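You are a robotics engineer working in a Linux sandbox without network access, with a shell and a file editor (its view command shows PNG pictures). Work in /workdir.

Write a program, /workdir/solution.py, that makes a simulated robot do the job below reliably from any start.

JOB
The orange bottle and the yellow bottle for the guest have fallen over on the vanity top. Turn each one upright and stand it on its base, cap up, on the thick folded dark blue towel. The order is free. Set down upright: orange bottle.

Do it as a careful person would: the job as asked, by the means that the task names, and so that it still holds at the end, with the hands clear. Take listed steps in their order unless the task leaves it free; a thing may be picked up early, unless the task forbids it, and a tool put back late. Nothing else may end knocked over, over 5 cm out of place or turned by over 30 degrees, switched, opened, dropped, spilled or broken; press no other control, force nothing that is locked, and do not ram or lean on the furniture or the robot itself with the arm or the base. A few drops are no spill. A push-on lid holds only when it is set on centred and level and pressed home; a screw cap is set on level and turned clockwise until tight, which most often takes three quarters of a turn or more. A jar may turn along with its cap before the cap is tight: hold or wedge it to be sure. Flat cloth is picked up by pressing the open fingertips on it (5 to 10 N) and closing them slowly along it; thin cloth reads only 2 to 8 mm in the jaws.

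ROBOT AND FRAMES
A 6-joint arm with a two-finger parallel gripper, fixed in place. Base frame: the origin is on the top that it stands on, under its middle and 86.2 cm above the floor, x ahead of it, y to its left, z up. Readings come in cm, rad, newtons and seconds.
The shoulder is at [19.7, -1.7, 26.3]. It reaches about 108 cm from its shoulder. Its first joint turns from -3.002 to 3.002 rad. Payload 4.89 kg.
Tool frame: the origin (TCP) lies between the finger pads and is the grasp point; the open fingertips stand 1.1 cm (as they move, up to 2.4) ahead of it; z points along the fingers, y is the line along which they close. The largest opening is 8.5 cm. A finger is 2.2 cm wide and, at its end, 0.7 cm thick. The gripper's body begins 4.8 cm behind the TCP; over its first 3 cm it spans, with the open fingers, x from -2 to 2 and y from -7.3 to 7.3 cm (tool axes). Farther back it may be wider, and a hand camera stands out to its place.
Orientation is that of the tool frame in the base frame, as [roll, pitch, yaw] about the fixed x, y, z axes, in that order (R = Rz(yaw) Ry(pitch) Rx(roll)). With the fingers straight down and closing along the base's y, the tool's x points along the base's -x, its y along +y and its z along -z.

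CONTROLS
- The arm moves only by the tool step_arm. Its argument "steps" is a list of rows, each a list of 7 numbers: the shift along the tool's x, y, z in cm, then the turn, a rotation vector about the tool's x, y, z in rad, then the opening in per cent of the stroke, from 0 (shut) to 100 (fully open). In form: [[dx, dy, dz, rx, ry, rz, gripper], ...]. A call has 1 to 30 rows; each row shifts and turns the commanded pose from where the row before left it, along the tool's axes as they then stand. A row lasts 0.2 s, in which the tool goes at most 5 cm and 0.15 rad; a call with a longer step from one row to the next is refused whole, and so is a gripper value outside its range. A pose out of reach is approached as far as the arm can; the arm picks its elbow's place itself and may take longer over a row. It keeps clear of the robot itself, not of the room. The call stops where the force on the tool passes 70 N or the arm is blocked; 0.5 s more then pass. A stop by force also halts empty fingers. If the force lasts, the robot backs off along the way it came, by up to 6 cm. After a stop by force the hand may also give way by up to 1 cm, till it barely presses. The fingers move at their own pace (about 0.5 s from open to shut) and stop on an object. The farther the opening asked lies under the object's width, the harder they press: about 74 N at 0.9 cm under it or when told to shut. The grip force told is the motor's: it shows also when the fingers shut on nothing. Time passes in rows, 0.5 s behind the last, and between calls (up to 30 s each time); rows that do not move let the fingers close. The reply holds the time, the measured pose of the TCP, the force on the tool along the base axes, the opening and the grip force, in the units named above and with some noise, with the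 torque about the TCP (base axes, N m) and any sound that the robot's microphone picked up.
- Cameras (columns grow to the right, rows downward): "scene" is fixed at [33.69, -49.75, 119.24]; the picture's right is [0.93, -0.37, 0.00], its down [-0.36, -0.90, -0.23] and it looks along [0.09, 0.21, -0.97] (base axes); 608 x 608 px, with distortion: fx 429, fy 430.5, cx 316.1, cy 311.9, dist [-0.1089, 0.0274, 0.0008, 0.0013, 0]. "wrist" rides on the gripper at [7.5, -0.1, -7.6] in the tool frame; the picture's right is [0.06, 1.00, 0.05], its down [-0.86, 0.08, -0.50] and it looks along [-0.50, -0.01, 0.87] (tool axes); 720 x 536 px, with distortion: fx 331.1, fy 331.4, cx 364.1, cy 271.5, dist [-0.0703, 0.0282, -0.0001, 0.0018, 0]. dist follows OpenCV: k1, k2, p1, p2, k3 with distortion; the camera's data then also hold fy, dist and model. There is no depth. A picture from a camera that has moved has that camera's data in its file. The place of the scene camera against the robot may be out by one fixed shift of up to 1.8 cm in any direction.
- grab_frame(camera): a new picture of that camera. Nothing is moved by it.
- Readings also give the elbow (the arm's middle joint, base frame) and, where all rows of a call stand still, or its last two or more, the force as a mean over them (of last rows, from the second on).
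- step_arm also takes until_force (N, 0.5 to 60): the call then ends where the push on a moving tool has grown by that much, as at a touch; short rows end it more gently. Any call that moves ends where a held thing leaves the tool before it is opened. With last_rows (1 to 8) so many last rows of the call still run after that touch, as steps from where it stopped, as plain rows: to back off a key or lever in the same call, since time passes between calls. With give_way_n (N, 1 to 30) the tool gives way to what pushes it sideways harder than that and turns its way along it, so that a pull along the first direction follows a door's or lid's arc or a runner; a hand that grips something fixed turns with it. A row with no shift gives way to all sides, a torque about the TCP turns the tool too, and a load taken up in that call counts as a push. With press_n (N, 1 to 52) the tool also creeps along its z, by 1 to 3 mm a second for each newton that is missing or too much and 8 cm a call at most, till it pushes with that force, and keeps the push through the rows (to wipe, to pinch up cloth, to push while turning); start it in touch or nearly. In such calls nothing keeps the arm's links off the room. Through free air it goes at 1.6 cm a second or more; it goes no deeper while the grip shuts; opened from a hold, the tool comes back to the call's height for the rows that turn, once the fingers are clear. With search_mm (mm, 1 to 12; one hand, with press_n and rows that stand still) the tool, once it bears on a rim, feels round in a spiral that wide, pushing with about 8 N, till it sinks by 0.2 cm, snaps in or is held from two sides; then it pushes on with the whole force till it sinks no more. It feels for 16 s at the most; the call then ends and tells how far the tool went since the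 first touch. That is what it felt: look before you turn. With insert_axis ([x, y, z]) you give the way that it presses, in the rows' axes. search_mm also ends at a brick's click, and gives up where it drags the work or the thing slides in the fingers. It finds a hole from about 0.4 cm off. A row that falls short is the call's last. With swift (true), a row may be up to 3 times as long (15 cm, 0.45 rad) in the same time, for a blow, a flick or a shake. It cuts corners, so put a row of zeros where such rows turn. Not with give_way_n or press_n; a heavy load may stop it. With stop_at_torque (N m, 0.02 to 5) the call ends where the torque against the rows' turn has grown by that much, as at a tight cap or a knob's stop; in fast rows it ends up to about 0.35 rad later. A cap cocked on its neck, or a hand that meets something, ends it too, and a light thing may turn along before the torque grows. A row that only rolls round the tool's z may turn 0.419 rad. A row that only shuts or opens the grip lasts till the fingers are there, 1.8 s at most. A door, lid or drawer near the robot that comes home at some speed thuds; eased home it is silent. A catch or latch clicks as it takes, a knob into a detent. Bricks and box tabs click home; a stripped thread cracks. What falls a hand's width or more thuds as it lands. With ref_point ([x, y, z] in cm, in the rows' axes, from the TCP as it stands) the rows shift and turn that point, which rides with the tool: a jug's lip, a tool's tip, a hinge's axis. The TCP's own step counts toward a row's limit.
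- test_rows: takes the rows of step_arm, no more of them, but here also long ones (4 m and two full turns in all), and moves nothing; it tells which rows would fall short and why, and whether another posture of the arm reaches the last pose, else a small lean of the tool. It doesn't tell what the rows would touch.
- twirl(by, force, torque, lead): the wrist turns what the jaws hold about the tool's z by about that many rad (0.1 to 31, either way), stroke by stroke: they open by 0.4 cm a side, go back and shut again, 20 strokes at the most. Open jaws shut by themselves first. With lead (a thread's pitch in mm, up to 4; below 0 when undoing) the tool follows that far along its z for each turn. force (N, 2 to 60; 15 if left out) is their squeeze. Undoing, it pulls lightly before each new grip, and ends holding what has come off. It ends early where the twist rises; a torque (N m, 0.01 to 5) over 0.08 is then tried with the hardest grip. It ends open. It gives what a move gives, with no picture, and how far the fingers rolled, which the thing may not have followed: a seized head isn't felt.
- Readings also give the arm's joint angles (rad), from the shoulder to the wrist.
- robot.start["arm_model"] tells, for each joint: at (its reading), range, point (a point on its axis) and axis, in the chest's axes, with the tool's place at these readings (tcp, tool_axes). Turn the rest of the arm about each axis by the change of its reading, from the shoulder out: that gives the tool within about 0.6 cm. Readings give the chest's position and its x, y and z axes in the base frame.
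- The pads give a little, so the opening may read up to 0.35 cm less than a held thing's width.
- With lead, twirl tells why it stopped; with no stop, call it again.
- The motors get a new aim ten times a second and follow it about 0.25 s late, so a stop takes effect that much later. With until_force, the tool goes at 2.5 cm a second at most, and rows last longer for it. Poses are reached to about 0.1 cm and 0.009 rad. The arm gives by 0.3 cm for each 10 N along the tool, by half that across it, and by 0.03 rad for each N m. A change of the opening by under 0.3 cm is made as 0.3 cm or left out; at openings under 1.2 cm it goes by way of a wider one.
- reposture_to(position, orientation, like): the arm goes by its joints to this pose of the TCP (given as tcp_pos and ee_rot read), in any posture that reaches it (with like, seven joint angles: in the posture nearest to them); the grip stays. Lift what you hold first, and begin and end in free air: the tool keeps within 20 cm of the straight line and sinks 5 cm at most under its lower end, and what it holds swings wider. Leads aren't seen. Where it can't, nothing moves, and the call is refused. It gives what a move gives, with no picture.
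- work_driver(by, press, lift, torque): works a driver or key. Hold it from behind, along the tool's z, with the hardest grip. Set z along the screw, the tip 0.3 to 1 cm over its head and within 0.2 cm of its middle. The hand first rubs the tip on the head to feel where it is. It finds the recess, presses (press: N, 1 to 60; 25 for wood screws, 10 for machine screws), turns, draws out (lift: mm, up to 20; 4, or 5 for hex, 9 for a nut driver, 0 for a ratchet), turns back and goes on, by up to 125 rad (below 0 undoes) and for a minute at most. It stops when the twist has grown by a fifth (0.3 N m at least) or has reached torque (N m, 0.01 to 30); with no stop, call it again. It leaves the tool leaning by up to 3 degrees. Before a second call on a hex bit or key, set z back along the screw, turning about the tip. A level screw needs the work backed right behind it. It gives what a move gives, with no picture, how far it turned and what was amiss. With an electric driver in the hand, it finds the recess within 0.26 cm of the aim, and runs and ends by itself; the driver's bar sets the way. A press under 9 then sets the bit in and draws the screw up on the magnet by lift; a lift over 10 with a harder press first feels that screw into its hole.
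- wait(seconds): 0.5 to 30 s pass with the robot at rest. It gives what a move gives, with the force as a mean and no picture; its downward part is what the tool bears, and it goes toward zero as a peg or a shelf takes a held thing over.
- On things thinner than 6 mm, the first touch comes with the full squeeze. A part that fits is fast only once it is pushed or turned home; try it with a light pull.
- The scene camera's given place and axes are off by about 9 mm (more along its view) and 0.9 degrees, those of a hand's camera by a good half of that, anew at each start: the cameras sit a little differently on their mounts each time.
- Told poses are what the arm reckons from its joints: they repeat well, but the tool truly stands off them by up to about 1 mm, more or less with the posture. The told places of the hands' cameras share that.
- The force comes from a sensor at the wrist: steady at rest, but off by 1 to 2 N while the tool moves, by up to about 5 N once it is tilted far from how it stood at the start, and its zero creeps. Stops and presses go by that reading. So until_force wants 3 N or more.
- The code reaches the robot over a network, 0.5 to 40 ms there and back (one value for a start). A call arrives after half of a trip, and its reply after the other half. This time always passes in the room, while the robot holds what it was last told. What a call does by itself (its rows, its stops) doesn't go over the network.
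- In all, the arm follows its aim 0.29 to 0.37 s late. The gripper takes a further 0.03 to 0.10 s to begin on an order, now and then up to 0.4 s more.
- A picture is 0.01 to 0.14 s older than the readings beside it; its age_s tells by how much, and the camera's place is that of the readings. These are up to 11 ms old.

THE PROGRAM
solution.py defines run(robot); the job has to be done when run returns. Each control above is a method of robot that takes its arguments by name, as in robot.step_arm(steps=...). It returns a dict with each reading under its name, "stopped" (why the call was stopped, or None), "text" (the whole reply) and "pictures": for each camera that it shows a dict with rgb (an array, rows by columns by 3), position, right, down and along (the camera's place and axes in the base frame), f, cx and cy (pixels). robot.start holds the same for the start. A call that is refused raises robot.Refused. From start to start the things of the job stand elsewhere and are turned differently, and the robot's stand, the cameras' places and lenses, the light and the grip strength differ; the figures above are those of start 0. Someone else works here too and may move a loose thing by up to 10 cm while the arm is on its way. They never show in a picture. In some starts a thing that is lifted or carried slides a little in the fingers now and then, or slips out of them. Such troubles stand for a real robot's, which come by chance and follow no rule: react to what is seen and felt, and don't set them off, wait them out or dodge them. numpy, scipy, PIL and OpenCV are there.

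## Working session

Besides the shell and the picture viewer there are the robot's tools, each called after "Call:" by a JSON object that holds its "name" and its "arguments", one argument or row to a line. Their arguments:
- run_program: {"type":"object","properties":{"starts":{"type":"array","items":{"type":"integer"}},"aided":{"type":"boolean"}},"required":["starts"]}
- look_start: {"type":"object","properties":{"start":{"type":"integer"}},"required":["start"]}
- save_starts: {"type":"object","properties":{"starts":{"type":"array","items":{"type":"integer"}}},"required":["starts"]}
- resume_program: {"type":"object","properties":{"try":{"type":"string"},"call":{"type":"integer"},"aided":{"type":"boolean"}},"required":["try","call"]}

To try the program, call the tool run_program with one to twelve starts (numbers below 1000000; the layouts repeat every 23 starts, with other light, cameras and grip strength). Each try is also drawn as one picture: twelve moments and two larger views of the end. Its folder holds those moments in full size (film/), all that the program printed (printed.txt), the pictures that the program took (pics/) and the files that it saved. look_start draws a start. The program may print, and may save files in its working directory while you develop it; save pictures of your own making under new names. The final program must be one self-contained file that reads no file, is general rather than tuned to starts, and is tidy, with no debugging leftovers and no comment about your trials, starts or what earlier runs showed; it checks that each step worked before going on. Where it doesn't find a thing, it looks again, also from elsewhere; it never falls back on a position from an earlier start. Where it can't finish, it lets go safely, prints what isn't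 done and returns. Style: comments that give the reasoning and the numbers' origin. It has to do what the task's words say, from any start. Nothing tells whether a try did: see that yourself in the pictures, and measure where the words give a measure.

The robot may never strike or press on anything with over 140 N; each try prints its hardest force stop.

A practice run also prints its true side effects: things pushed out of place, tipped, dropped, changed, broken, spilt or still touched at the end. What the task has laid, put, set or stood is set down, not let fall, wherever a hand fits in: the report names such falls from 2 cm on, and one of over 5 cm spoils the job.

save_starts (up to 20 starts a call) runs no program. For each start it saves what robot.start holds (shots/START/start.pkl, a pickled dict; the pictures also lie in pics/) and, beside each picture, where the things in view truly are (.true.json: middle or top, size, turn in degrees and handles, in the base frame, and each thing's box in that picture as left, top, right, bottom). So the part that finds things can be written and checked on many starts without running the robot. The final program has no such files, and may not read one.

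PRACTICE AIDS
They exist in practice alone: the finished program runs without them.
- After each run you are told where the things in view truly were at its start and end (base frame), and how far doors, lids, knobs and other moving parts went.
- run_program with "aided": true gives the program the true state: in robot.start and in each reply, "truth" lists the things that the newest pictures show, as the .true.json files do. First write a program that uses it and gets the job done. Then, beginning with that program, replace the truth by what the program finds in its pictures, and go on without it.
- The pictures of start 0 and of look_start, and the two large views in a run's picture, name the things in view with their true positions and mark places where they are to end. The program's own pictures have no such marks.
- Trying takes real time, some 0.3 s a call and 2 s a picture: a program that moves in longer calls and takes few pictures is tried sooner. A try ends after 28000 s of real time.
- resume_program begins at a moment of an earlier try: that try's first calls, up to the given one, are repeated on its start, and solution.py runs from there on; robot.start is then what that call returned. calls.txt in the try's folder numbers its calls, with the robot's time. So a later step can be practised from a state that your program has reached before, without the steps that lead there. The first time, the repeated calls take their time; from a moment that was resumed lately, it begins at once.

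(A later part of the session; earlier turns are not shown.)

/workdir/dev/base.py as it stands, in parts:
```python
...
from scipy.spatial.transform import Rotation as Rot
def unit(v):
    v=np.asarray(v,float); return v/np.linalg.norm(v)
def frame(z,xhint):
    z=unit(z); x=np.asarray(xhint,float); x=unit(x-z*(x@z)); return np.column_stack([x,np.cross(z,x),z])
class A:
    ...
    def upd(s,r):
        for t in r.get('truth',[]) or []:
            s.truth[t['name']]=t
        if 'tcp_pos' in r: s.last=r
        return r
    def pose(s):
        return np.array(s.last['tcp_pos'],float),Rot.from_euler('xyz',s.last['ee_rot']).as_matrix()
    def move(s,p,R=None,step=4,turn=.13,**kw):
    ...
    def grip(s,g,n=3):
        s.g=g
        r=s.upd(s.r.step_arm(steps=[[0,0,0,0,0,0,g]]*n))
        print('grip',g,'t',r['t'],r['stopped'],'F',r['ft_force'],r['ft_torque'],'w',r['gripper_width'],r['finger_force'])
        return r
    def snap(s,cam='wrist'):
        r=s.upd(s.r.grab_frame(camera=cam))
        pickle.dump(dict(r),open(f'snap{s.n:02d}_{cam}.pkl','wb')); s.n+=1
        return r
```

View /workdir/runs/003_start3/film.png

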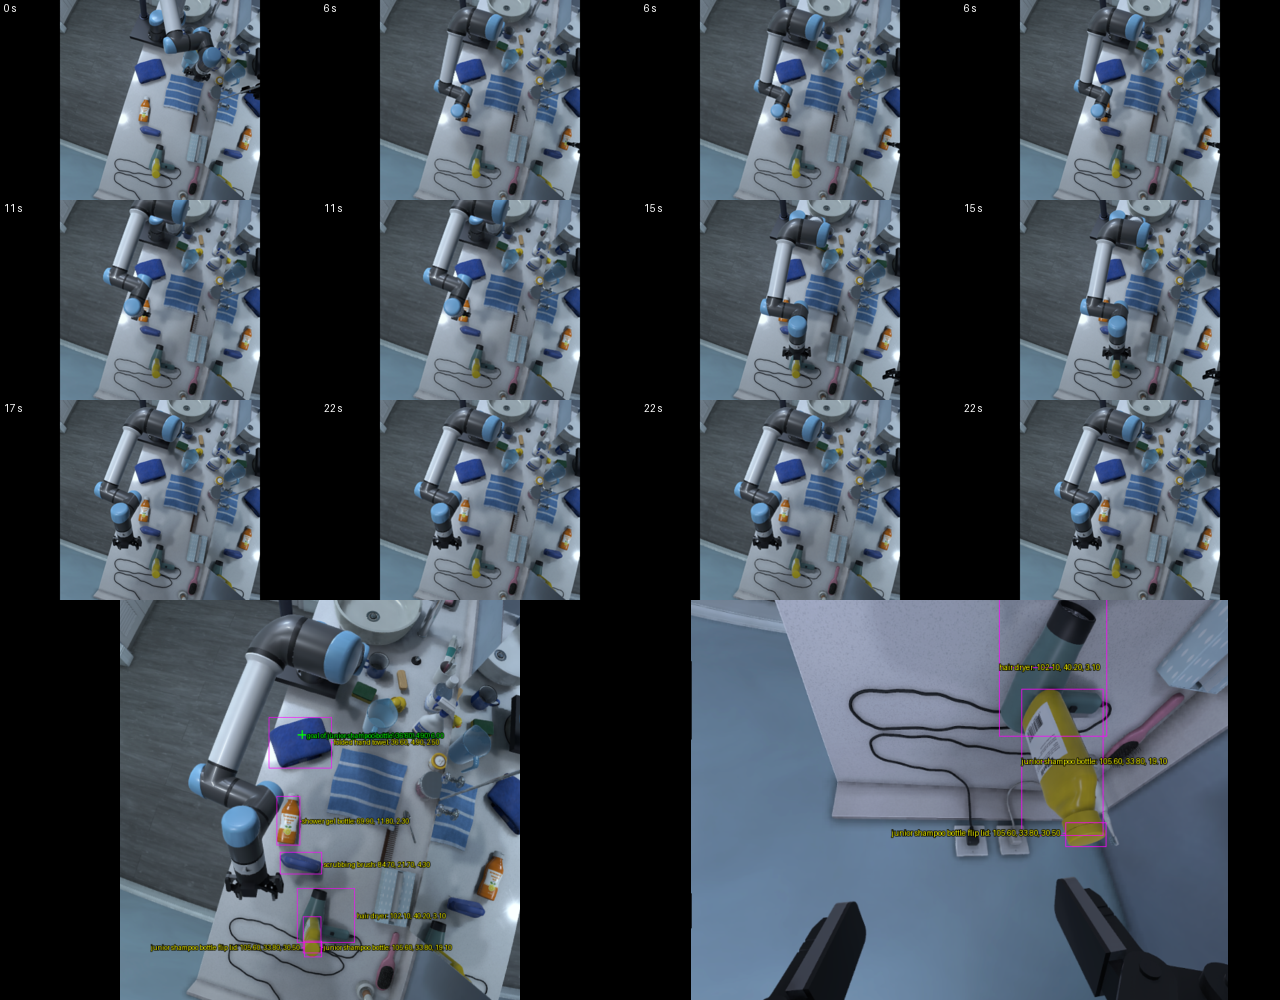

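```bash
cd /workdir; cat > dev/mont.py <<'EOF'
import sys,cv2,numpy as np
def mont(ims,out,cols=3,w=640):
    ims=[cv2.imread(i) if isinstance(i,str) else i for i in ims]
    ims=[cv2.resize(i,(w,int(i.shape[0]*w/i.shape[1])),interpolation=cv2.INTER_AREA) for i in ims]
    h=max(i.shape[0] for i in ims)
    ims=[np.pad(i,((0,h-i.shape[0]),(0,0),(0,0))) for i in ims]
    while len(ims)%cols: ims.append(ims[0]*0)
    cv2.imwrite(out,np.vstack([np.hstack(ims[k:k+cols]) for k in range(0,len(ims),cols)]))
if __name__=='__main__': mont(sys.argv[4:],sys.argv[1],int(sys.argv[2]),int(sys.argv[3]))
EOF
python3 dev/mont.py tmp/a.png 3 640 runs/003_start3/pics/0{02,04,07,10,16,18}_wrist.png
```

```text
(no output)
```

View /workdir/tmp/a.png

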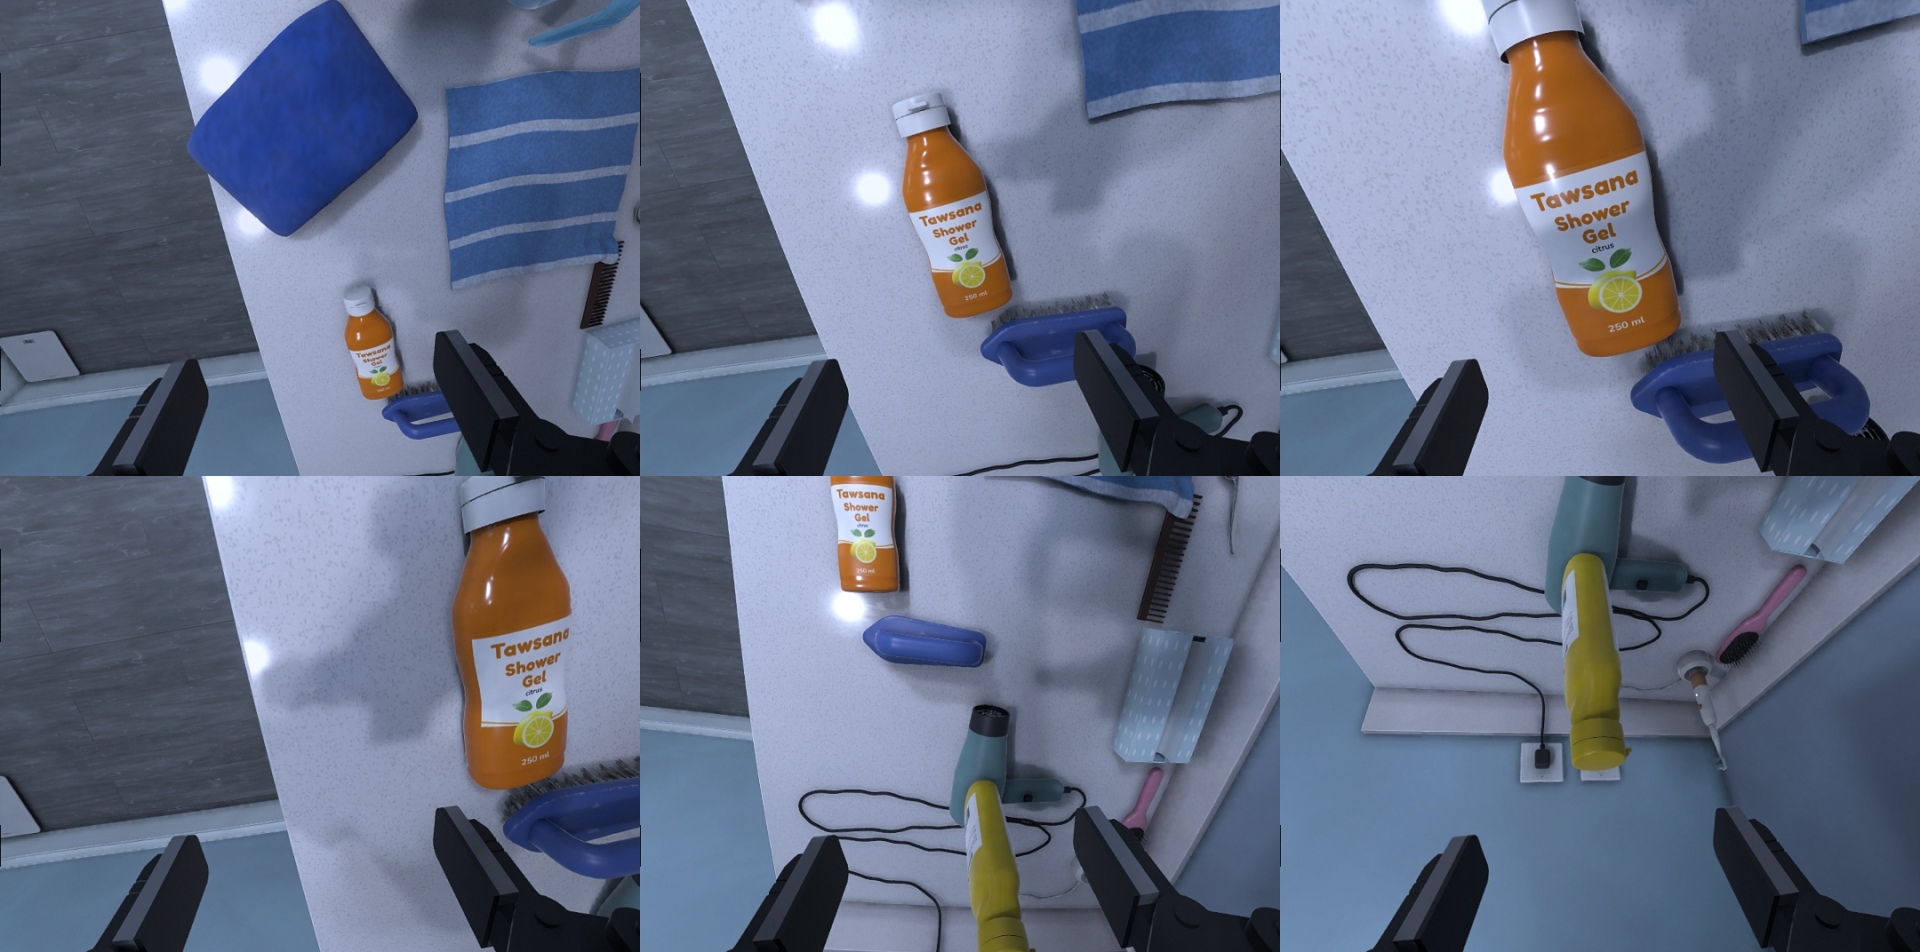

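```bash
cd /workdir; cat > dev/e2.py <<'EOF'
def tool(az,tilt,camup):
    d=np.array([np.cos(az),np.sin(az),0]); z=d*np.sin(tilt)+[0,0,-np.cos(tilt)]
    x=d*np.cos(tilt)+[0,0,np.sin(tilt)]
    return frame(z,x if camup else -x)
def run(robot):
    a=A(robot)
    y=a.truth['junior shampoo bottle']
    O=np.array(a.truth['shower gel bottle']['centre']);Y=np.array(y['centre']);T=np.array(a.truth['folded hand towel']['centre'])
    az=np.radians(y['yaw']+180); H=y['size'][2]
    rad=np.radians
    a.move([60,0,36])
    for da in (85,60,30,0):
        R=tool(az+rad(da),rad(55),False)
        d=np.array([np.cos(az+rad(da)),np.sin(az+rad(da)),0])
        a.move(Y-d*13+[0,0,3+(10 if da==85 else 0)],R)
        a.move(Y-d*13+[0,0,3],R); a.snap()
        if da in(85,0): a.snap('scene')
    R=tool(az,rad(65),False)
    G=Y+[0,0,H*.2]-d*.8
    a.move(G-R[:,2]*8,R); a.snap()
    a.move(G,R,step=1,until_force=5); a.snap()
    print(a.truth['junior shampoo bottle'])
    a.grip(65);a.grip(55);a.grip(45);a.grip(38); a.snap()
    print(a.truth['junior shampoo bottle'])
    for k in range(4):
        r=a.move(G+[0,0,.3*(k+1)],R,until_force=10)
        if r['stopped']: return
    a.move(G+[0,0,5],R); a.snap()
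    print(a.truth['junior shampoo bottle'])
    print(robot.wait(seconds=1)['text'])
    top=a.truth['folded hand towel']['top_z']
    for da,p in ((45,[70,10,30]),(90,[55,0,30]),(120,[T[0]+4,T[1],top+H*.7+3])):
        R=tool(az+rad(da),rad(65),False)
        a.move(p,R)
    a.snap(); a.snap('scene')
    print(a.truth['junior shampoo bottle'])
    p=np.array(p); f0=robot.wait(seconds=1)['mean force'][2]
    a.move(p-[0,0,2],R)
    for k in range(12):
        r=a.move(p-[0,0,2+.25*(k+1)],R)
        f=robot.wait(seconds=.5)['mean force'][2]-f0
        print(f,a.truth['junior shampoo bottle'])
        if f>6: break
    a.snap()
    a.grip(50);a.grip(60);print(a.truth['junior shampoo bottle']);a.grip(100)
    print(a.truth['junior shampoo bottle'])
    p,R=a.pose()
    a.move(p-R[:,2]*12,R); a.snap(); a.snap('scene')
    for k in range(3):
        a.upd(robot.wait(seconds=2));print(a.truth['junior shampoo bottle'])
EOF
cat dev/base.py dev/e2.py > solution.py
```

```text
(no output)
```

Call:
{"name": "run_program", "arguments": {
  "starts": [14],
  "aided": true
}}

```text
start 14: the program ran to its end; ended at 76 s after 72 calls; force stops 0; side effects: none; picture: runs/004_start14/film.png
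truly, at the start (base frame, cm): shower gel bottle middle [59.3, 16.6, 1.2], turned 92.0 degrees; folded hand towel middle [40.1, 6.5, 1.6]; junior shampoo bottle middle [102.0, 37.9, 17.7], turned -175.0 degrees
truly, at the end (base frame, cm): shower gel bottle middle [59.3, 16.6, 1.2], turned 92.0 degrees; folded hand towel middle [40.2, 6.5, 1.4]; junior shampoo bottle middle [44.5, 8.3, 12.1], turned -54.0 degrees; junior shampoo bottle flip lid middle [45.4, 9.4, 22.7], turned to -0.0 degrees (shut 0.0, open 150.0); shower gel bottle flip lid middle [49.6, 16.2, 1.2], turned to 0.0 degrees (shut 0.0, open 150.0)
truly, parts that move: shower gel bottle flip lid turns from 0 (shut) to 150 (open) degrees: 0 at the start, 0 to 0 on the way, 0 at the end; junior shampoo bottle flip lid turns from 0 (shut) to 150 (open) degrees: -0 at the start, -0 to -0 on the way, -0 at the end; hair dryer switch slides from 0 (shut) to 19 (open) mm: -0 at the start, -0 to -0 on the way, -0 at the end; toothbrush button slides from 0 (shut) to 2 (open) mm: -0 at the start, -0 to -0 on the way, -0 at the end; top right vanity drawer slides from 0 (shut) to 647 (open) mm: 0 at the start, 0 to 0 on the way, 0 at the end; top left vanity drawer slides from 0 (shut) to 647 (open) mm: 0 at the start, 0 to 0 on the way, 0 at the end
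.2, 13.6], 'size': [7.9, 4.6, 20.2], 'yaw': -55.0, 'tilt': 1, 'foot_top_z': [3.4, 23.7]}
move [44.1  6.5 17.5] err [ 0.01 -0.03  0.02] 0.008 t 56.9 None F [-0.6, -0.4, -0.9] [-0.03, -0.18, -0.14] w 4.49 24.0 q [-0.483, 0.442, 0.0, 1.927, 1.285, 1.143, -2.918] []
-0.010000000000000009 {'name': 'junior shampoo bottle', 'centre': [43.6, 7.1, 13.3], 'size': [7.9, 4.6, 20.2], 'yaw': -55.0, 'tilt': 0, 'foot_top_z': [3.2, 23.5]}
move [44.1  6.5 17.2] err [-0.02 -0.02 -0.03] 0.005 t 58.7 None F [-1.5, -0.3, 0.4] [-0.2, -0.29, -0.19] w 4.49 23.6 q [-0.485, 0.449, 0.0, 1.93, 1.288, 1.14, -2.932] []
1.2999999999999998 {'name': 'junior shampoo bottle', 'centre': [43.7, 7.1, 13.1], 'size': [7.9, 4.6, 20.2], 'yaw': -55.0, 'tilt': 1, 'foot_top_z': [2.9, 23.2]}
move [44.1  6.5 17. ] err [-0.01 -0.01  0.  ] 0.005 t 60.6 None F [-1.2, -1.3, 0.7] [-0.12, -0.3, -0.26] w 4.49 23.6 q [-0.483, 0.456, 0.0, 1.929, 1.292, 1.141, -2.925] []
1.45 {'name': 'junior shampoo bottle', 'centre': [43.6, 7.1, 12.8], 'size': [7.9, 4.6, 20.2], 'yaw': -55.0, 'tilt': 0, 'foot_top_z': [2.7, 23.0]}
move [44.1  6.5 16.7] err [-0.03  0.    0.04] 0.008 t 62.4 None F [-0.7, -0.2, 1.4] [-0.2, -0.26, -0.1] w 4.49 23.5 q [-0.483, 0.452, 0.0, 1.936, 1.307, 1.141, -2.925] []
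2.1799999999999997 {'name': 'junior shampoo bottle', 'centre': [43.7, 7.1, 12.6], 'size': [7.9, 4.6, 20.2], 'yaw': -55.0, 'tilt': 1, 'foot_top_z': [2.4, 22.8]}
grip 50 t 64.7 None F [-0.6, -0.4, 1.2] [-0.19, -0.25, -0.11] w 4.49 22.9
grip 60 t 66.2 None F [-0.2, -0.4, 2.6] [-0.22, -0.24, -0.07] w 5.16 0.1
{'name': 'junior shampoo bottle', 'centre': [43.6, 7.7, 12.2], 'size': [7.9, 4.6, 20.2], 'yaw': -55.0, 'tilt': 3, 'foot_top_z': [1.9, 22.5]}
grip 100 t 67.6 None F [-0.5, -0.3, 2.6] [-0.24, -0.27, -0.1] w 8.52 0.0
{'name': 'junior shampoo bottle', 'centre': [44.5, 8.3, 12.1], 'size': [7.9, 4.6, 20.2], 'yaw': -54.0, 'tilt': 8, 'foot_top_z': [1.6, 22.6]}
move [50.3 -2.4 21.9] err [ 0.05  0.04 -0.11] 0.001 t 68.8 None F [-1.4, 0.1, 1.1] [-0.09, -0.2, -0.17] w 8.52 0.0 q [-0.567, 0.534, 0.0, 1.627, 1.065, 1.215, -2.967] []
{'name': 'junior shampoo bottle', 'centre': [44.5, 8.3, 12.1], 'size': [7.9, 4.6, 20.2], 'yaw': -54.0, 'tilt': 8, 'foot_top_z': [1.6, 22.6]}
{'name': 'junior shampoo bottle', 'centre': [44.5, 8.3, 12.1], 'size': [7.9, 4.6, 20.2], 'yaw': -54.0, 'tilt': 8, 'foot_top_z': [1.6, 22.6]}
{'name': 'junior shampoo bottle', 'centre': [44.5, 8.3, 12.1], 'size': [7.9, 4.6, 20.2], 'yaw': -54.0, 'tilt': 8, 'foot_top_z': [1.6, 22.6]}
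```

```bash
cd /workdir; cut -c1-200 runs/004_start14/printed.txt | sed -n 8,48p | sed "s/'name': 'junior shampoo bottle', //"; ls runs/004_start14/pics/*.png;  python3 dev/mont.py tmp/a.png 4 480 $(ls runs/004_start14/pics/*.png | tail -n +3)
```

```text
move [89.  36.8 20.7] err [-0.05 -0.03  0.07] 0.002 t 14.9 None F [0.7, 2.7, 0.5] [-0.21, 0.1, -0.25] w 8.52 0.2 q [0.319, 0.951, 0.0, 1.295, 3.196, 1.759, 0.134] []
move [89.  36.8 20.7] err [ 0.05  0.   -0.01] 0.003 t 15.7 None F [-0.1, 3.6, 1.0] [-0.27, 0.08, -0.34] w 8.52 0.1 q [0.319, 0.955, 0.0, 1.292, 3.194, 1.763, 0.136] []
move [94.  37.2 25.1] err [-0.03 -0.06 -0.07] 0.009 t 16.8 None F [-0.6, 4.5, 0.7] [-0.25, 0.02, -0.52] w 8.52 0.0 q [0.311, 1.038, 0.0, 1.112, 3.267, 1.777, 0.094] []
move [101.2  37.8  21.7] err [0.03 0.1  0.06] 0.006 t 20.7 None F [-0.2, 5.3, 1.7] [-0.32, 0.17, -0.6] w 8.52 0.1 q [0.29, 1.267, 0.0, 0.726, 3.122, 1.751, 0.082] []
{'centre': [102.0, 37.9, 17.7], 'size': [7.9, 4.6, 20.2], 'yaw': -175.0, 'tilt': 0, 'foot_top_z': [7.5, 27.8]}
grip 65 t 22.2 None F [-0.1, 5.3, 1.8] [-0.32, 0.19, -0.6] w 5.52 0.0
grip 55 t 23.6 None F [-0.7, 5.1, 1.6] [-0.31, 0.14, -0.59] w 4.72 0.1
grip 45 t 25.1 None F [-0.1, 4.8, 2.2] [-0.3, 0.24, -0.56] w 4.49 22.9
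grip 38 t 26.3 None F [0.0, 4.7, 1.8] [-0.29, 0.24, -0.54] w 4.49 23.2
{'centre': [102.0, 38.0, 17.7], 'size': [7.9, 4.6, 20.2], 'yaw': -174.0, 'tilt': 1, 'foot_top_z': [7.5, 27.8]}
move [101.2  37.8  22. ] err [ 0.06 -0.   -0.16] 0.008 t 27.2 None F [-0.4, 4.7, -1.6] [-0.28, 0.16, -0.53] w 4.49 23.8 q [0.29, 1.265, 0.0, 0.724, 3.115, 1.754, 0.094] []
move [101.2  37.8  22.3] err [-0.   -0.01  0.09] 0.005 t 28.2 None F [0.1, 5.2, -2.2] [-0.28, 0.12, -0.59] w 4.49 23.8 q [0.29, 1.255, 0.0, 0.733, 3.115, 1.749, 0.082] []
move [101.2  37.8  22.6] err [-0.09 -0.03  0.05] 0.004 t 29.0 None F [-0.1, 5.3, -2.0] [-0.3, 0.11, -0.62] w 4.49 23.4 q [0.291, 1.25, 0.0, 0.737, 3.112, 1.759, 0.087] []
move [101.2  37.8  22.9] err [ 0.07 -0.   -0.01] 0.004 t 29.8 None F [0.4, 4.3, -2.1] [-0.23, 0.14, -0.5] w 4.49 23.9 q [0.291, 1.251, 0.0, 0.726, 3.103, 1.759, 0.087] []
move [101.2  37.8  26.7] err [-0.04 -0.01 -0.03] 0.009 t 30.8 None F [0.2, 5.0, -1.9] [-0.27, 0.16, -0.57] w 4.49 23.1 q [0.29, 1.197, 0.0, 0.738, 3.068, 1.749, 0.084] []
{'centre': [102.0, 37.9, 22.6], 'size': [7.9, 4.6, 20.2], 'yaw': -174.0, 'tilt': 0, 'foot_top_z': [12.4, 32.7]}
t: 32.3
tcp_pos: [101.16, 37.84, 26.75]
ee_rot: [3.14, 1.138, -3.051]
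ft_force: [0.2, 4.5, -2.2]
mean force: [0.25, 4.46, -2.06]
ft_torque: [-0.26, 0.11, -0.51]
gripper_width: 4.49
finger_force: 23.1
joint angles: [0.29, 1.197, 0.0, 0.738, 3.065, 1.749, 0.084]
elbow: [43.7, 12.0, 41.8]
chest position: [-0.0, 0.03, 26.3]
chest axes: [[1.0, 0.0, -0.0001], [0.0, 1.0, 0.0], [0.0001, 0.0, 1.0]]
move [70. 10. 30.] err [-0.06  0.1   0.14] 0.006 t 35.1 None F [0.2, 3.5, -1.4] [-0.39, 0.14, -0.2] w 4.49 23.3 q [-0.405, 0.379, 0.0, 2.096, 3.037, 0.518, -0.941] []
move [55.  0. 30.] err [ 0.1  -0.05  0.1 ] 0.004 t 37.2 None F [-0.8, 0.8, -0.2] [-0.42, -0.11, -0.06] w 4.49 23.6 q [-0.648, 0.319, 0.0, 1.73, 1.089, 0.838, -2.702] []
move [44.1  6.5 21.7] err [-0.04 -0.04 -0.09] 0.005 t 38.8 None F [-1.0, -0.4, -1.0] [-0.16, -0.26, -0.17] w 4.49 23.9 q [-0.487, 0.37, 0.0, 1.897, 1.182, 1.14, -2.929] []
{'centre': [43.6, 7.1, 17.5], 'size': [7.9, 4.6, 20.2], 'yaw': -55.0, 'tilt': 1, 'foot_top_z': [7.3, 27.6]}
move [44.1  6.5 19.7] err [-0.05  0.01  0.  ] 0.008 t 41.2 None F [-0.9, 0.6, -0.5] [-0.29, -0.3, -0.06] w 4.49 23.2 q [-0.48, 0.407, 0.0, 1.908, 1.223, 1.147, -2.923] []
move [44.1  6.5 19.5] err [0.08 0.04 0.  ] 0.005 t 42.1 None F [-1.1, 0.0, -0.3] [-0.28, -0.31, -0.13] w 4.49 23.7 q [-0.483, 0.407, 0.0, 1.915, 1.237, 1.138, -2.927] []
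0.32999999999999996 {'centre': [43.7, 7.2, 15.3], 'size': [7.9, 4.6, 20.2], 'yaw': -55.0, 'tilt': 1, 'foot_top_z': [5.2, 25.5]}
move [44.1  6.5 19.2] err [-0.06  0.   -0.03] 0.006 t 43.9 None F [-1.0, -0.8, -0.7] [-0.18, -0.28, -0.19] w 4.49 23.6 q [-0.485, 0.408, 0.0, 1.92, 1.244, 1.14, -2.927] []
0.29999999999999993 {'centre': [43.6, 7.2, 15.1], 'size': [7.9, 4.6, 20.2], 'yaw': -55.0, 'tilt': 1, 'foot_top_z': [4.9, 25.2]}
move [44.1  6.5 19. ] err [ 0.03 -0.04  0.06] 0.008 t 45.8 None F [-0.7, -1.1, -1.0] [-0.14, -0.23, -0.18] w 4.49 23.5 q [-0.48, 0.419, 0.0, 1.911, 1.243, 1.147, -2.922] []
0.010000000000000009 {'centre': [43.7, 7.1, 14.9], 'size': [7.9, 4.6, 20.2], 'yaw': -54.0, 'tilt': 0, 'foot_top_z': [4.7, 25.0]}
move [44.1  6.5 18.7] err [ 0.02 -0.01  0.02] 0.006 t 47.6 None F [-0.8, -0.3, -0.9] [-0.19, -0.23, -0.12] w 4.49 23.7 q [-0.485, 0.422, 0.0, 1.918, 1.25, 1.138, -2.932] []
0.24 {'centre': [43.7, 7.2, 14.6], 'size': [7.9, 4.6, 20.2], 'yaw': -55.0, 'tilt': 1, 'foot_top_z': [4.4, 24.7]}
runs/004_start14/pics/000_scene.png
runs/004_start14/pics/000_wrist.png
runs/004_start14/pics/005_wrist.png
runs/004_start14/pics/006_scene.png
runs/004_start14/pics/009_wrist.png
runs/004_start14/pics/012_wrist.png
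runs/004_start14/pics/016_wrist.png
runs/004_start14/pics/017_scene.png
runs/004_start14/pics/019_wrist.png
runs/004_start14/pics/021_wrist.png
runs/004_start14/pics/027_wrist.png
runs/004_start14/pics/034_wrist.png
runs/004_start14/pics/040_wrist.png
runs/004_start14/pics/041_scene.png
runs/004_start14/pics/072_wrist.png
runs/004_start14/pics/078_wrist.png
runs/004_start14/pics/079_scene.png
```

View /workdir/tmp/a.png

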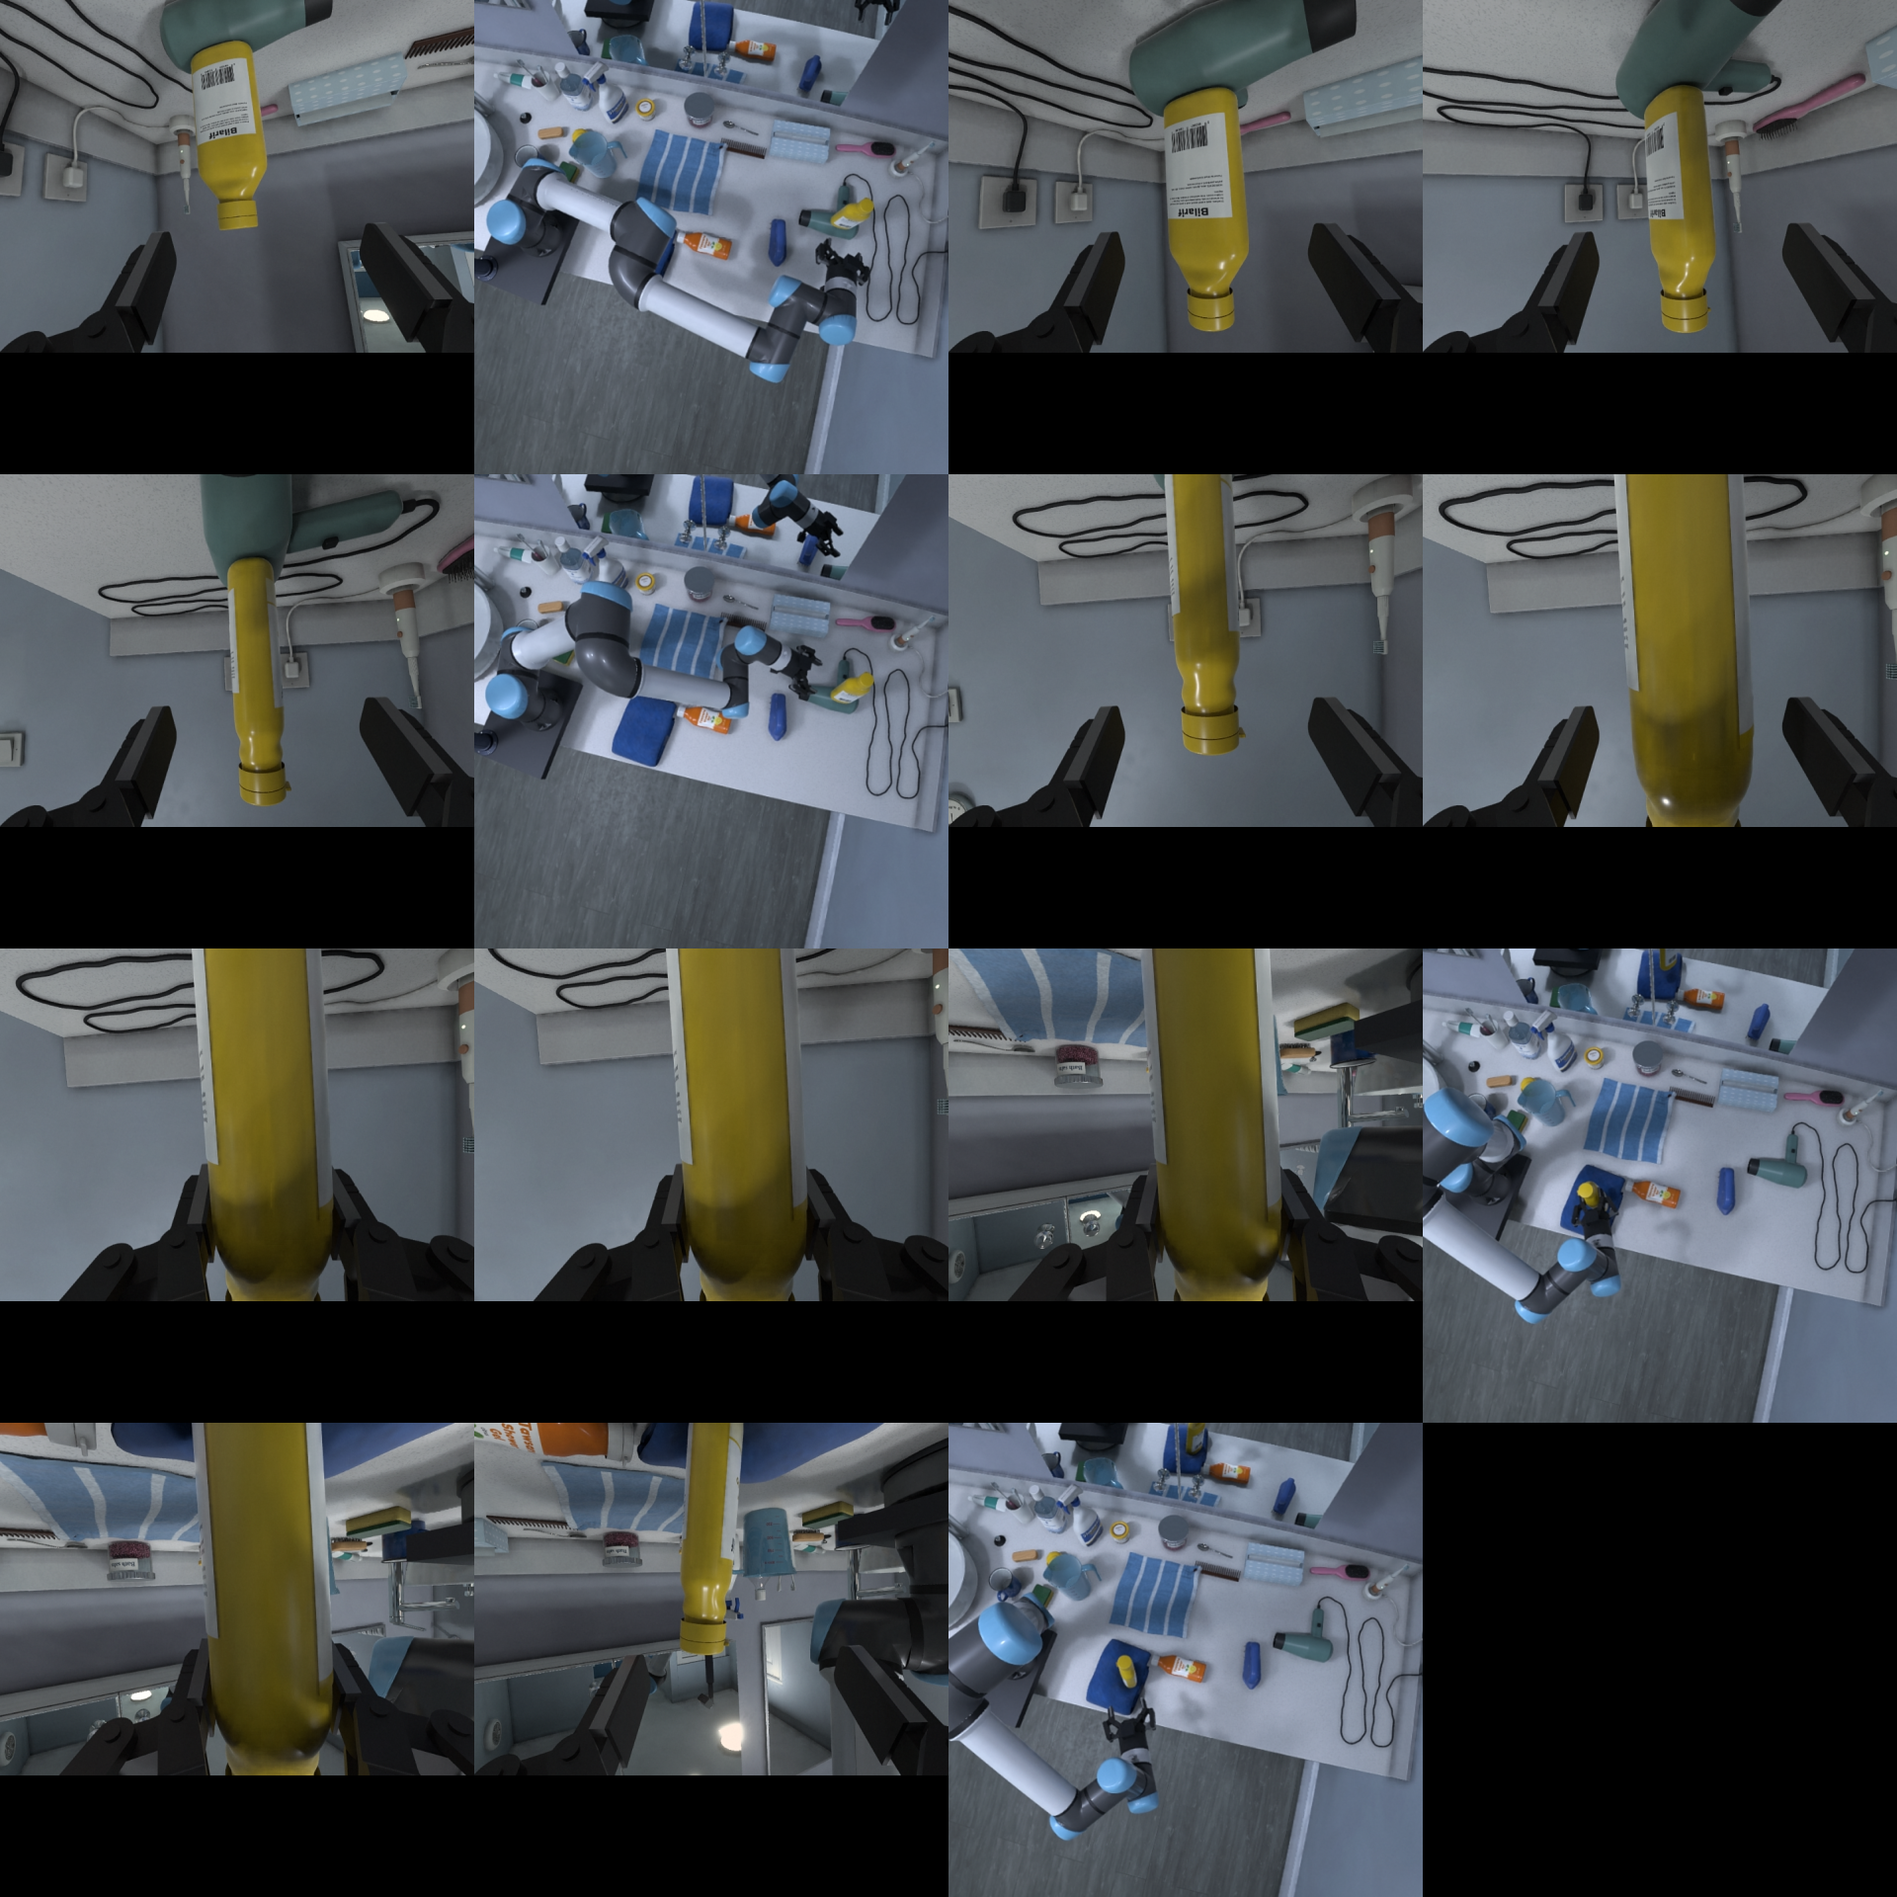

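```bash
cd /workdir; sed -n 34,42p runs/004_start14/calls.txt; grep -o '"name": "folded hand towel[^}]*' shots/14/pics/000_scene.true.json; sed -i 's/^def unit/LOG=open("log.txt","w")\ndef print(*a):\n    LOG.write(" ".join(map(str,a))+"\\n"); LOG.flush()\ndef unit/' dev/base.py
cat > dev/e3.py <<'EOF'
def bottle(a,name='junior shampoo bottle'):
    b=a.truth[name]; l=a.truth[name+' flip lid']
    c=np.array(b['centre']); ax=unit(np.array(l['centre'])-c)
    return c-ax*b['size'][2]/2,ax,b
def run(robot):
    a=A(robot); a.g=38
    a.snap('scene');a.snap()
    a.grip(0)
    t=a.truth['folded hand towel']; T=np.array(t['centre']); C=np.array(t['corners']); top=t['top_z']
    e=[C[1]-C[0],C[3]-C[0]]; U=unit(max(e,key=np.linalg.norm)*[1,1,0]); U*=np.sign(U[1]); V=np.cross(U,[0,0,1])
    print(t,U,V)
    for (u,v) in [(0,0),(2,0),(4,0),(6,0),(8,0),(-2,0),(-4,0),(-6,0),(-8,0),(-5,-3),(-5,-1.5),(-5,1.5),(-5,3),(5,-3),(5,-1.5),(5,1.5),(5,3)]:
        p,R=a.pose(); f,ax,b=bottle(a)
        B=frame(ax,R[:,1]); Bn=frame([0,0,1],V*np.sign(V@R[:,1]))
        D=Bn@B.T; Rn=D@R; off=D@(p-f)
        g=T+U*u+V*v; g[2]=top
        a.move(g+off+[0,0,.8],Rn)
        a.move(g+off+[0,0,-2.6],Rn,step=1)
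        a.grip(62,1); a.grip(100,4)
        f,ax,b=bottle(a)
        print('RES',u,v,'foot %.1f %.1f %.1f'%((f-T)@U,(f-T)@V,f[2]-top),'lean u %.1f v %.1f'%(np.degrees(ax@U),np.degrees(ax@V)),b['tilt'],a.truth['folded hand towel'])
        a.grip(0,2)
        a.move(g+off+[0,0,1.2],Rn,step=2)
EOF
cat dev/base.py dev/e3.py > solution.py
```

```text
34 38.8 s step_arm
35 38.8 s grab_frame
36 38.9 s grab_frame
37 40.4 s wait
38 41.2 s step_arm
39 42.1 s step_arm
40 43.1 s wait
41 43.9 s step_arm
42 44.9 s wait
"name": "folded hand towel", "centre": [40.1, 6.5, 1.6], "corners": [[48.7, -6.2, 3.3], [48.7, 18.9, 3.4], [31.6, 19.1, 3.3], [31.2, -5.8, 3.4]], "top_z": 4.6, "box": [176, 277, 260, 375]
```

Call:
{"name": "resume_program", "arguments": {
  "try": "runs/004_start14",
  "call": 36,
  "aided": true
}}

```text
start 14: the program ran to its end; ended at 212 s after 105 calls; force stops 16, the hardest at 217 N; side effects: spare shampoo tipped; folded hand towel was pushed out of place; folded hand towel is still touched; picture: runs/005_start14/film.png
truly, at the start (base frame, cm): shower gel bottle middle [59.3, 16.6, 1.2], turned 92.0 degrees; folded hand towel middle [40.1, 6.5, 1.6]; junior shampoo bottle middle [102.0, 37.9, 17.7], turned -175.0 degrees
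truly, at the end (base frame, cm): shower gel bottle middle [60.1, 20.4, 1.2], turned 58.0 degrees; folded hand towel middle [45.3, 11.5, 1.0]; junior shampoo bottle middle [21.8, 4.4, 1.4], turned -86.0 degrees; shower gel bottle flip lid middle [52.0, 25.5, 1.2], turned to -0.0 degrees (shut 0.0, open 150.0); top left vanity drawer middle [46.3, 26.5, -13.4], slid to 0.0 (shut 0.0, open 64.7); junior shampoo bottle flip lid middle [11.2, 3.7, 1.5], turned to 0.0 degrees (shut 0.0, open 150.0); face cloth middle [41.5, 40.2, -0.6], its own corners [[54.4, 56.4, -0.8], [25.5, 53.8, -0.5], [28.6, 24.0, -0.7], [58.0, 27.7, -0.5]], 100% lying open; measuring jug middle [12.9, 34.2, 6.7], turned 31.0 degrees
truly, parts that move: shower gel bottle flip lid turns from 0 (shut) to 150 (open) degrees: 0 at the start, 0 to 0 on the way, -0 at the end; junior shampoo bottle flip lid turns from 0 (shut) to 150 (open) degrees: -0 at the start, -0 to 0.1 on the way, 0 at the end; top right vanity drawer slides from 0 (shut) to 647 (open) mm: 0 at the start, 0 to 0 on the way, 0 at the end; top left vanity drawer slides from 0 (shut) to 647 (open) mm: 0 at the start, 0 to 0 on the way, 0 at the end
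```

```bash
cd /workdir; head -14 runs/005_start14/log.txt | cut -c1-220; grep RES runs/005_start14/log.txt | cut -c1-60
```

```text
grip 0 t 40.2 None F [-0.9, -0.7, -1.1] [-0.14, -0.24, -0.18] w 4.49 23.1
{'name': 'folded hand towel', 'centre': [40.1, 6.5, 1.6], 'corners': [[48.7, -6.2, 3.3], [48.7, 18.9, 3.4], [31.6, 19.1, 3.3], [31.2, -5.8, 3.4]], 'top_z': 4.6} [0. 1. 0.] [1. 0. 0.]
move [40.1  5.7 19.7] err [-0.01 -0.01  0.02] 0.008 t 41.8 None F [-0.1, 1.6, -1.0] [-0.36, -0.03, 0.02] w 4.49 23.6 q [-0.803, 0.127, 0.0, 2.325, 1.442, 0.897, -2.756] []
move [40.1  5.7 16.3] err [-0.03  0.03  0.06] 0.002 t 43.3 None F [-1.0, 1.8, 3.8] [-0.35, -0.08, -0.09] w 4.49 23.2 q [-0.806, 0.213, 0.0, 2.36, 1.562, 0.894, -2.754] []
grip 62 t 44.7 None F [-0.6, 1.4, 1.9] [-0.33, -0.07, -0.07] w 5.24 0.1
grip 100 t 46.4 None F [-1.0, 1.4, 2.0] [-0.33, -0.08, -0.1] w 8.52 0.1
RES 0 0 foot 0.2 -0.1 -2.5 lean u 0.5 v 1.6 2 {'name': 'folded hand towel', 'centre': [40.1, 6.5, 1.4], 'corners': [[48.6, -6.1, 1.6], [48.7, 18.8, 1.6], [31.7, 19.0, 1.5], [31.2, -5.7, 1.5]], 'top_z': 4.6}
grip 0 t 47.8 None F [-0.7, 1.4, 2.5] [-0.35, -0.08, -0.1] w 4.51 23.5
move [40.1  5.7 20.1] err [-0.01 -0.05 -0.03] 0.002 t 48.9 None F [-1.2, 1.6, -1.5] [-0.32, -0.09, -0.15] w 4.51 23.7 q [-0.808, 0.117, 0.0, 2.327, 1.431, 0.894, -2.752] []
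move [40.1  7.2 19.7] err [ 0.02  0.03 -0.03] 0.005 t 49.7 None F [-1.2, 1.4, -1.4] [-0.31, -0.1, -0.14] w 4.51 24.1 q [-0.778, 0.11, 0.0, 2.353, 1.463, 0.862, -2.751] []
move [40.1  7.2 16.3] err [-0.05  0.05  0.09] 0.007 t 51.1 None F [-0.8, 1.5, 2.3] [-0.27, -0.09, -0.08] w 4.51 23.8 q [-0.782, 0.208, 0.0, 2.381, 1.571, 0.86, -2.758] []
grip 62 t 52.2 None F [-1.5, 1.6, 2.7] [-0.43, -0.12, -0.18] w 5.24 0.0
grip 100 t 53.8 None F [-1.8, 1.0, 2.8] [-0.41, -0.13, -0.19] w 8.52 0.1
RES 2 0 foot 2.0 0.1 -2.4 lean u -7.5 v -8.0 11 {'name': 'folded hand towel', 'centre': [40.1, 6.5, 1.4], 'corners': [[48.6, -6.1, 1.5], [48.7, 18.8, 1.6], [31.7, 19.0, 1.6], [31.3, -5.7, 1.6]], 'top_z': 4.6}
RES 0 0 foot 0.2 -0.1 -2.5 lean u 0.5 v 1.6 2 {'name': 'fold
RES 2 0 foot 2.0 0.1 -2.4 lean u -7.5 v -8.0 11 {'name': 'fo
RES 4 0 foot 4.2 0.0 -2.5 lean u -6.4 v 1.6 6 {'name': 'fold
RES 6 0 foot 6.2 -0.0 -2.5 lean u -1.6 v -0.5 2 {'name': 'fo
RES 8 0 foot 8.2 -0.1 -2.6 lean u 5.3 v -7.5 9 {'name': 'fol
RES -2 0 foot -1.9 -0.1 -2.5 lean u 8.5 v 2.1 9 {'name': 'fo
RES -4 0 foot -3.9 -2.4 0.5 lean u 10.7 v -55.3 100 {'name':
RES -6 0 foot -3.9 -2.3 0.3 lean u 10.7 v -55.5 99 {'name': 
RES -8 0 foot -3.7 -2.6 0.1 lean u 5.9 v -56.2 99 {'name': '
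RES -5 -3 foot -8.0 -7.6 -1.1 lean u 10.3 v -56.1 95 {'name'
RES -5 -1.5 foot -8.3 -8.0 -1.3 lean u 11.8 v -55.9 95 {'nam
RES -5 1.5 foot -8.0 -6.9 -1.2 lean u 12.3 v -55.7 95 {'name
RES -5 3 foot -5.6 -6.9 -3.3 lean u 5.9 v -57.0 89 {'name': 
RES 5 -3 foot -2.0 -8.1 -3.3 lean u -2.1 v -57.3 89 {'name':
RES 5 -1.5 foot -1.4 -8.2 -3.3 lean u -3.8 v -57.2 89 {'name
RES 5 1.5 foot -1.4 -8.2 -3.3 lean u -3.8 v -57.2 89 {'name'
RES 5 3 foot -1.4 -8.2 -3.3 lean u -3.8 v -57.2 89 {'name': 
```

```bash
cd /workdir; cat > dev/e4.py <<'EOF'
def run(robot):
    a=A(robot); a.g=0
    t=a.truth['folded hand towel']; T=np.array(t['centre']); C=np.array(t['corners']); top=t['top_z']
    e=[C[1]-C[0],C[3]-C[0]]; U=unit(max(e,key=np.linalg.norm)*[1,1,0]); U*=np.sign(U[1]); V=np.cross(U,[0,0,1])
    print(t,U,V)
    T[2]=top+2.4
    a.move(T+[10,0,25])
    for name,pts,R in (('u',[(u,0) for u in np.arange(-10,10.1,1)],frame([0,0,-1],-V)),('v',[(0,v) for v in np.arange(-7,7.1,1)],frame([0,0,-1],U))):
        a.move(T+U*pts[0][0]+V*pts[0][1]+[0,0,4],R)
        a.move(T+U*pts[0][0]+V*pts[0][1]+[0,0,1],R)
        f0=np.array(robot.wait(seconds=1.5)['mean force'])
        for u,v in pts:
            p,R1=a.pose()
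            g=T+U*u+V*v
            way=[np.r_[p[:2],T[2]+1],g+[0,0,1],g+[0,0,.5],g+[0,0,-2]]+[g+[0,0,-2]]*7
            rows=[]
            for w in way:
                rows.append([*map(float,R1.T@(w-p)),0,0,0,0]);p=w
            r=a.upd(robot.step_arm(steps=rows[:5]))
            if r['stopped']: return
            r=a.upd(robot.wait(seconds=.6))
            d=a.pose()[0]-T; f=np.array(r['mean force'])-f0
            print('RES %5.1f %5.1f %5.2f  F %5.2f %5.2f %5.2f'%(d@U,d@V,d[2],f@U,f@V,f[2]),a.truth['folded hand towel']['centre'],a.truth['folded hand towel']['corners'][0])
            if (u,v) in((0,0),(3,0)): a.snap()
        a.move(a.pose()[0]+[0,0,5],R)
        print(np.array(robot.wait(seconds=1.5)['mean force'])-f0)
EOF
cat dev/base.py dev/e4.py > solution.py
```

```text
(no output)
```

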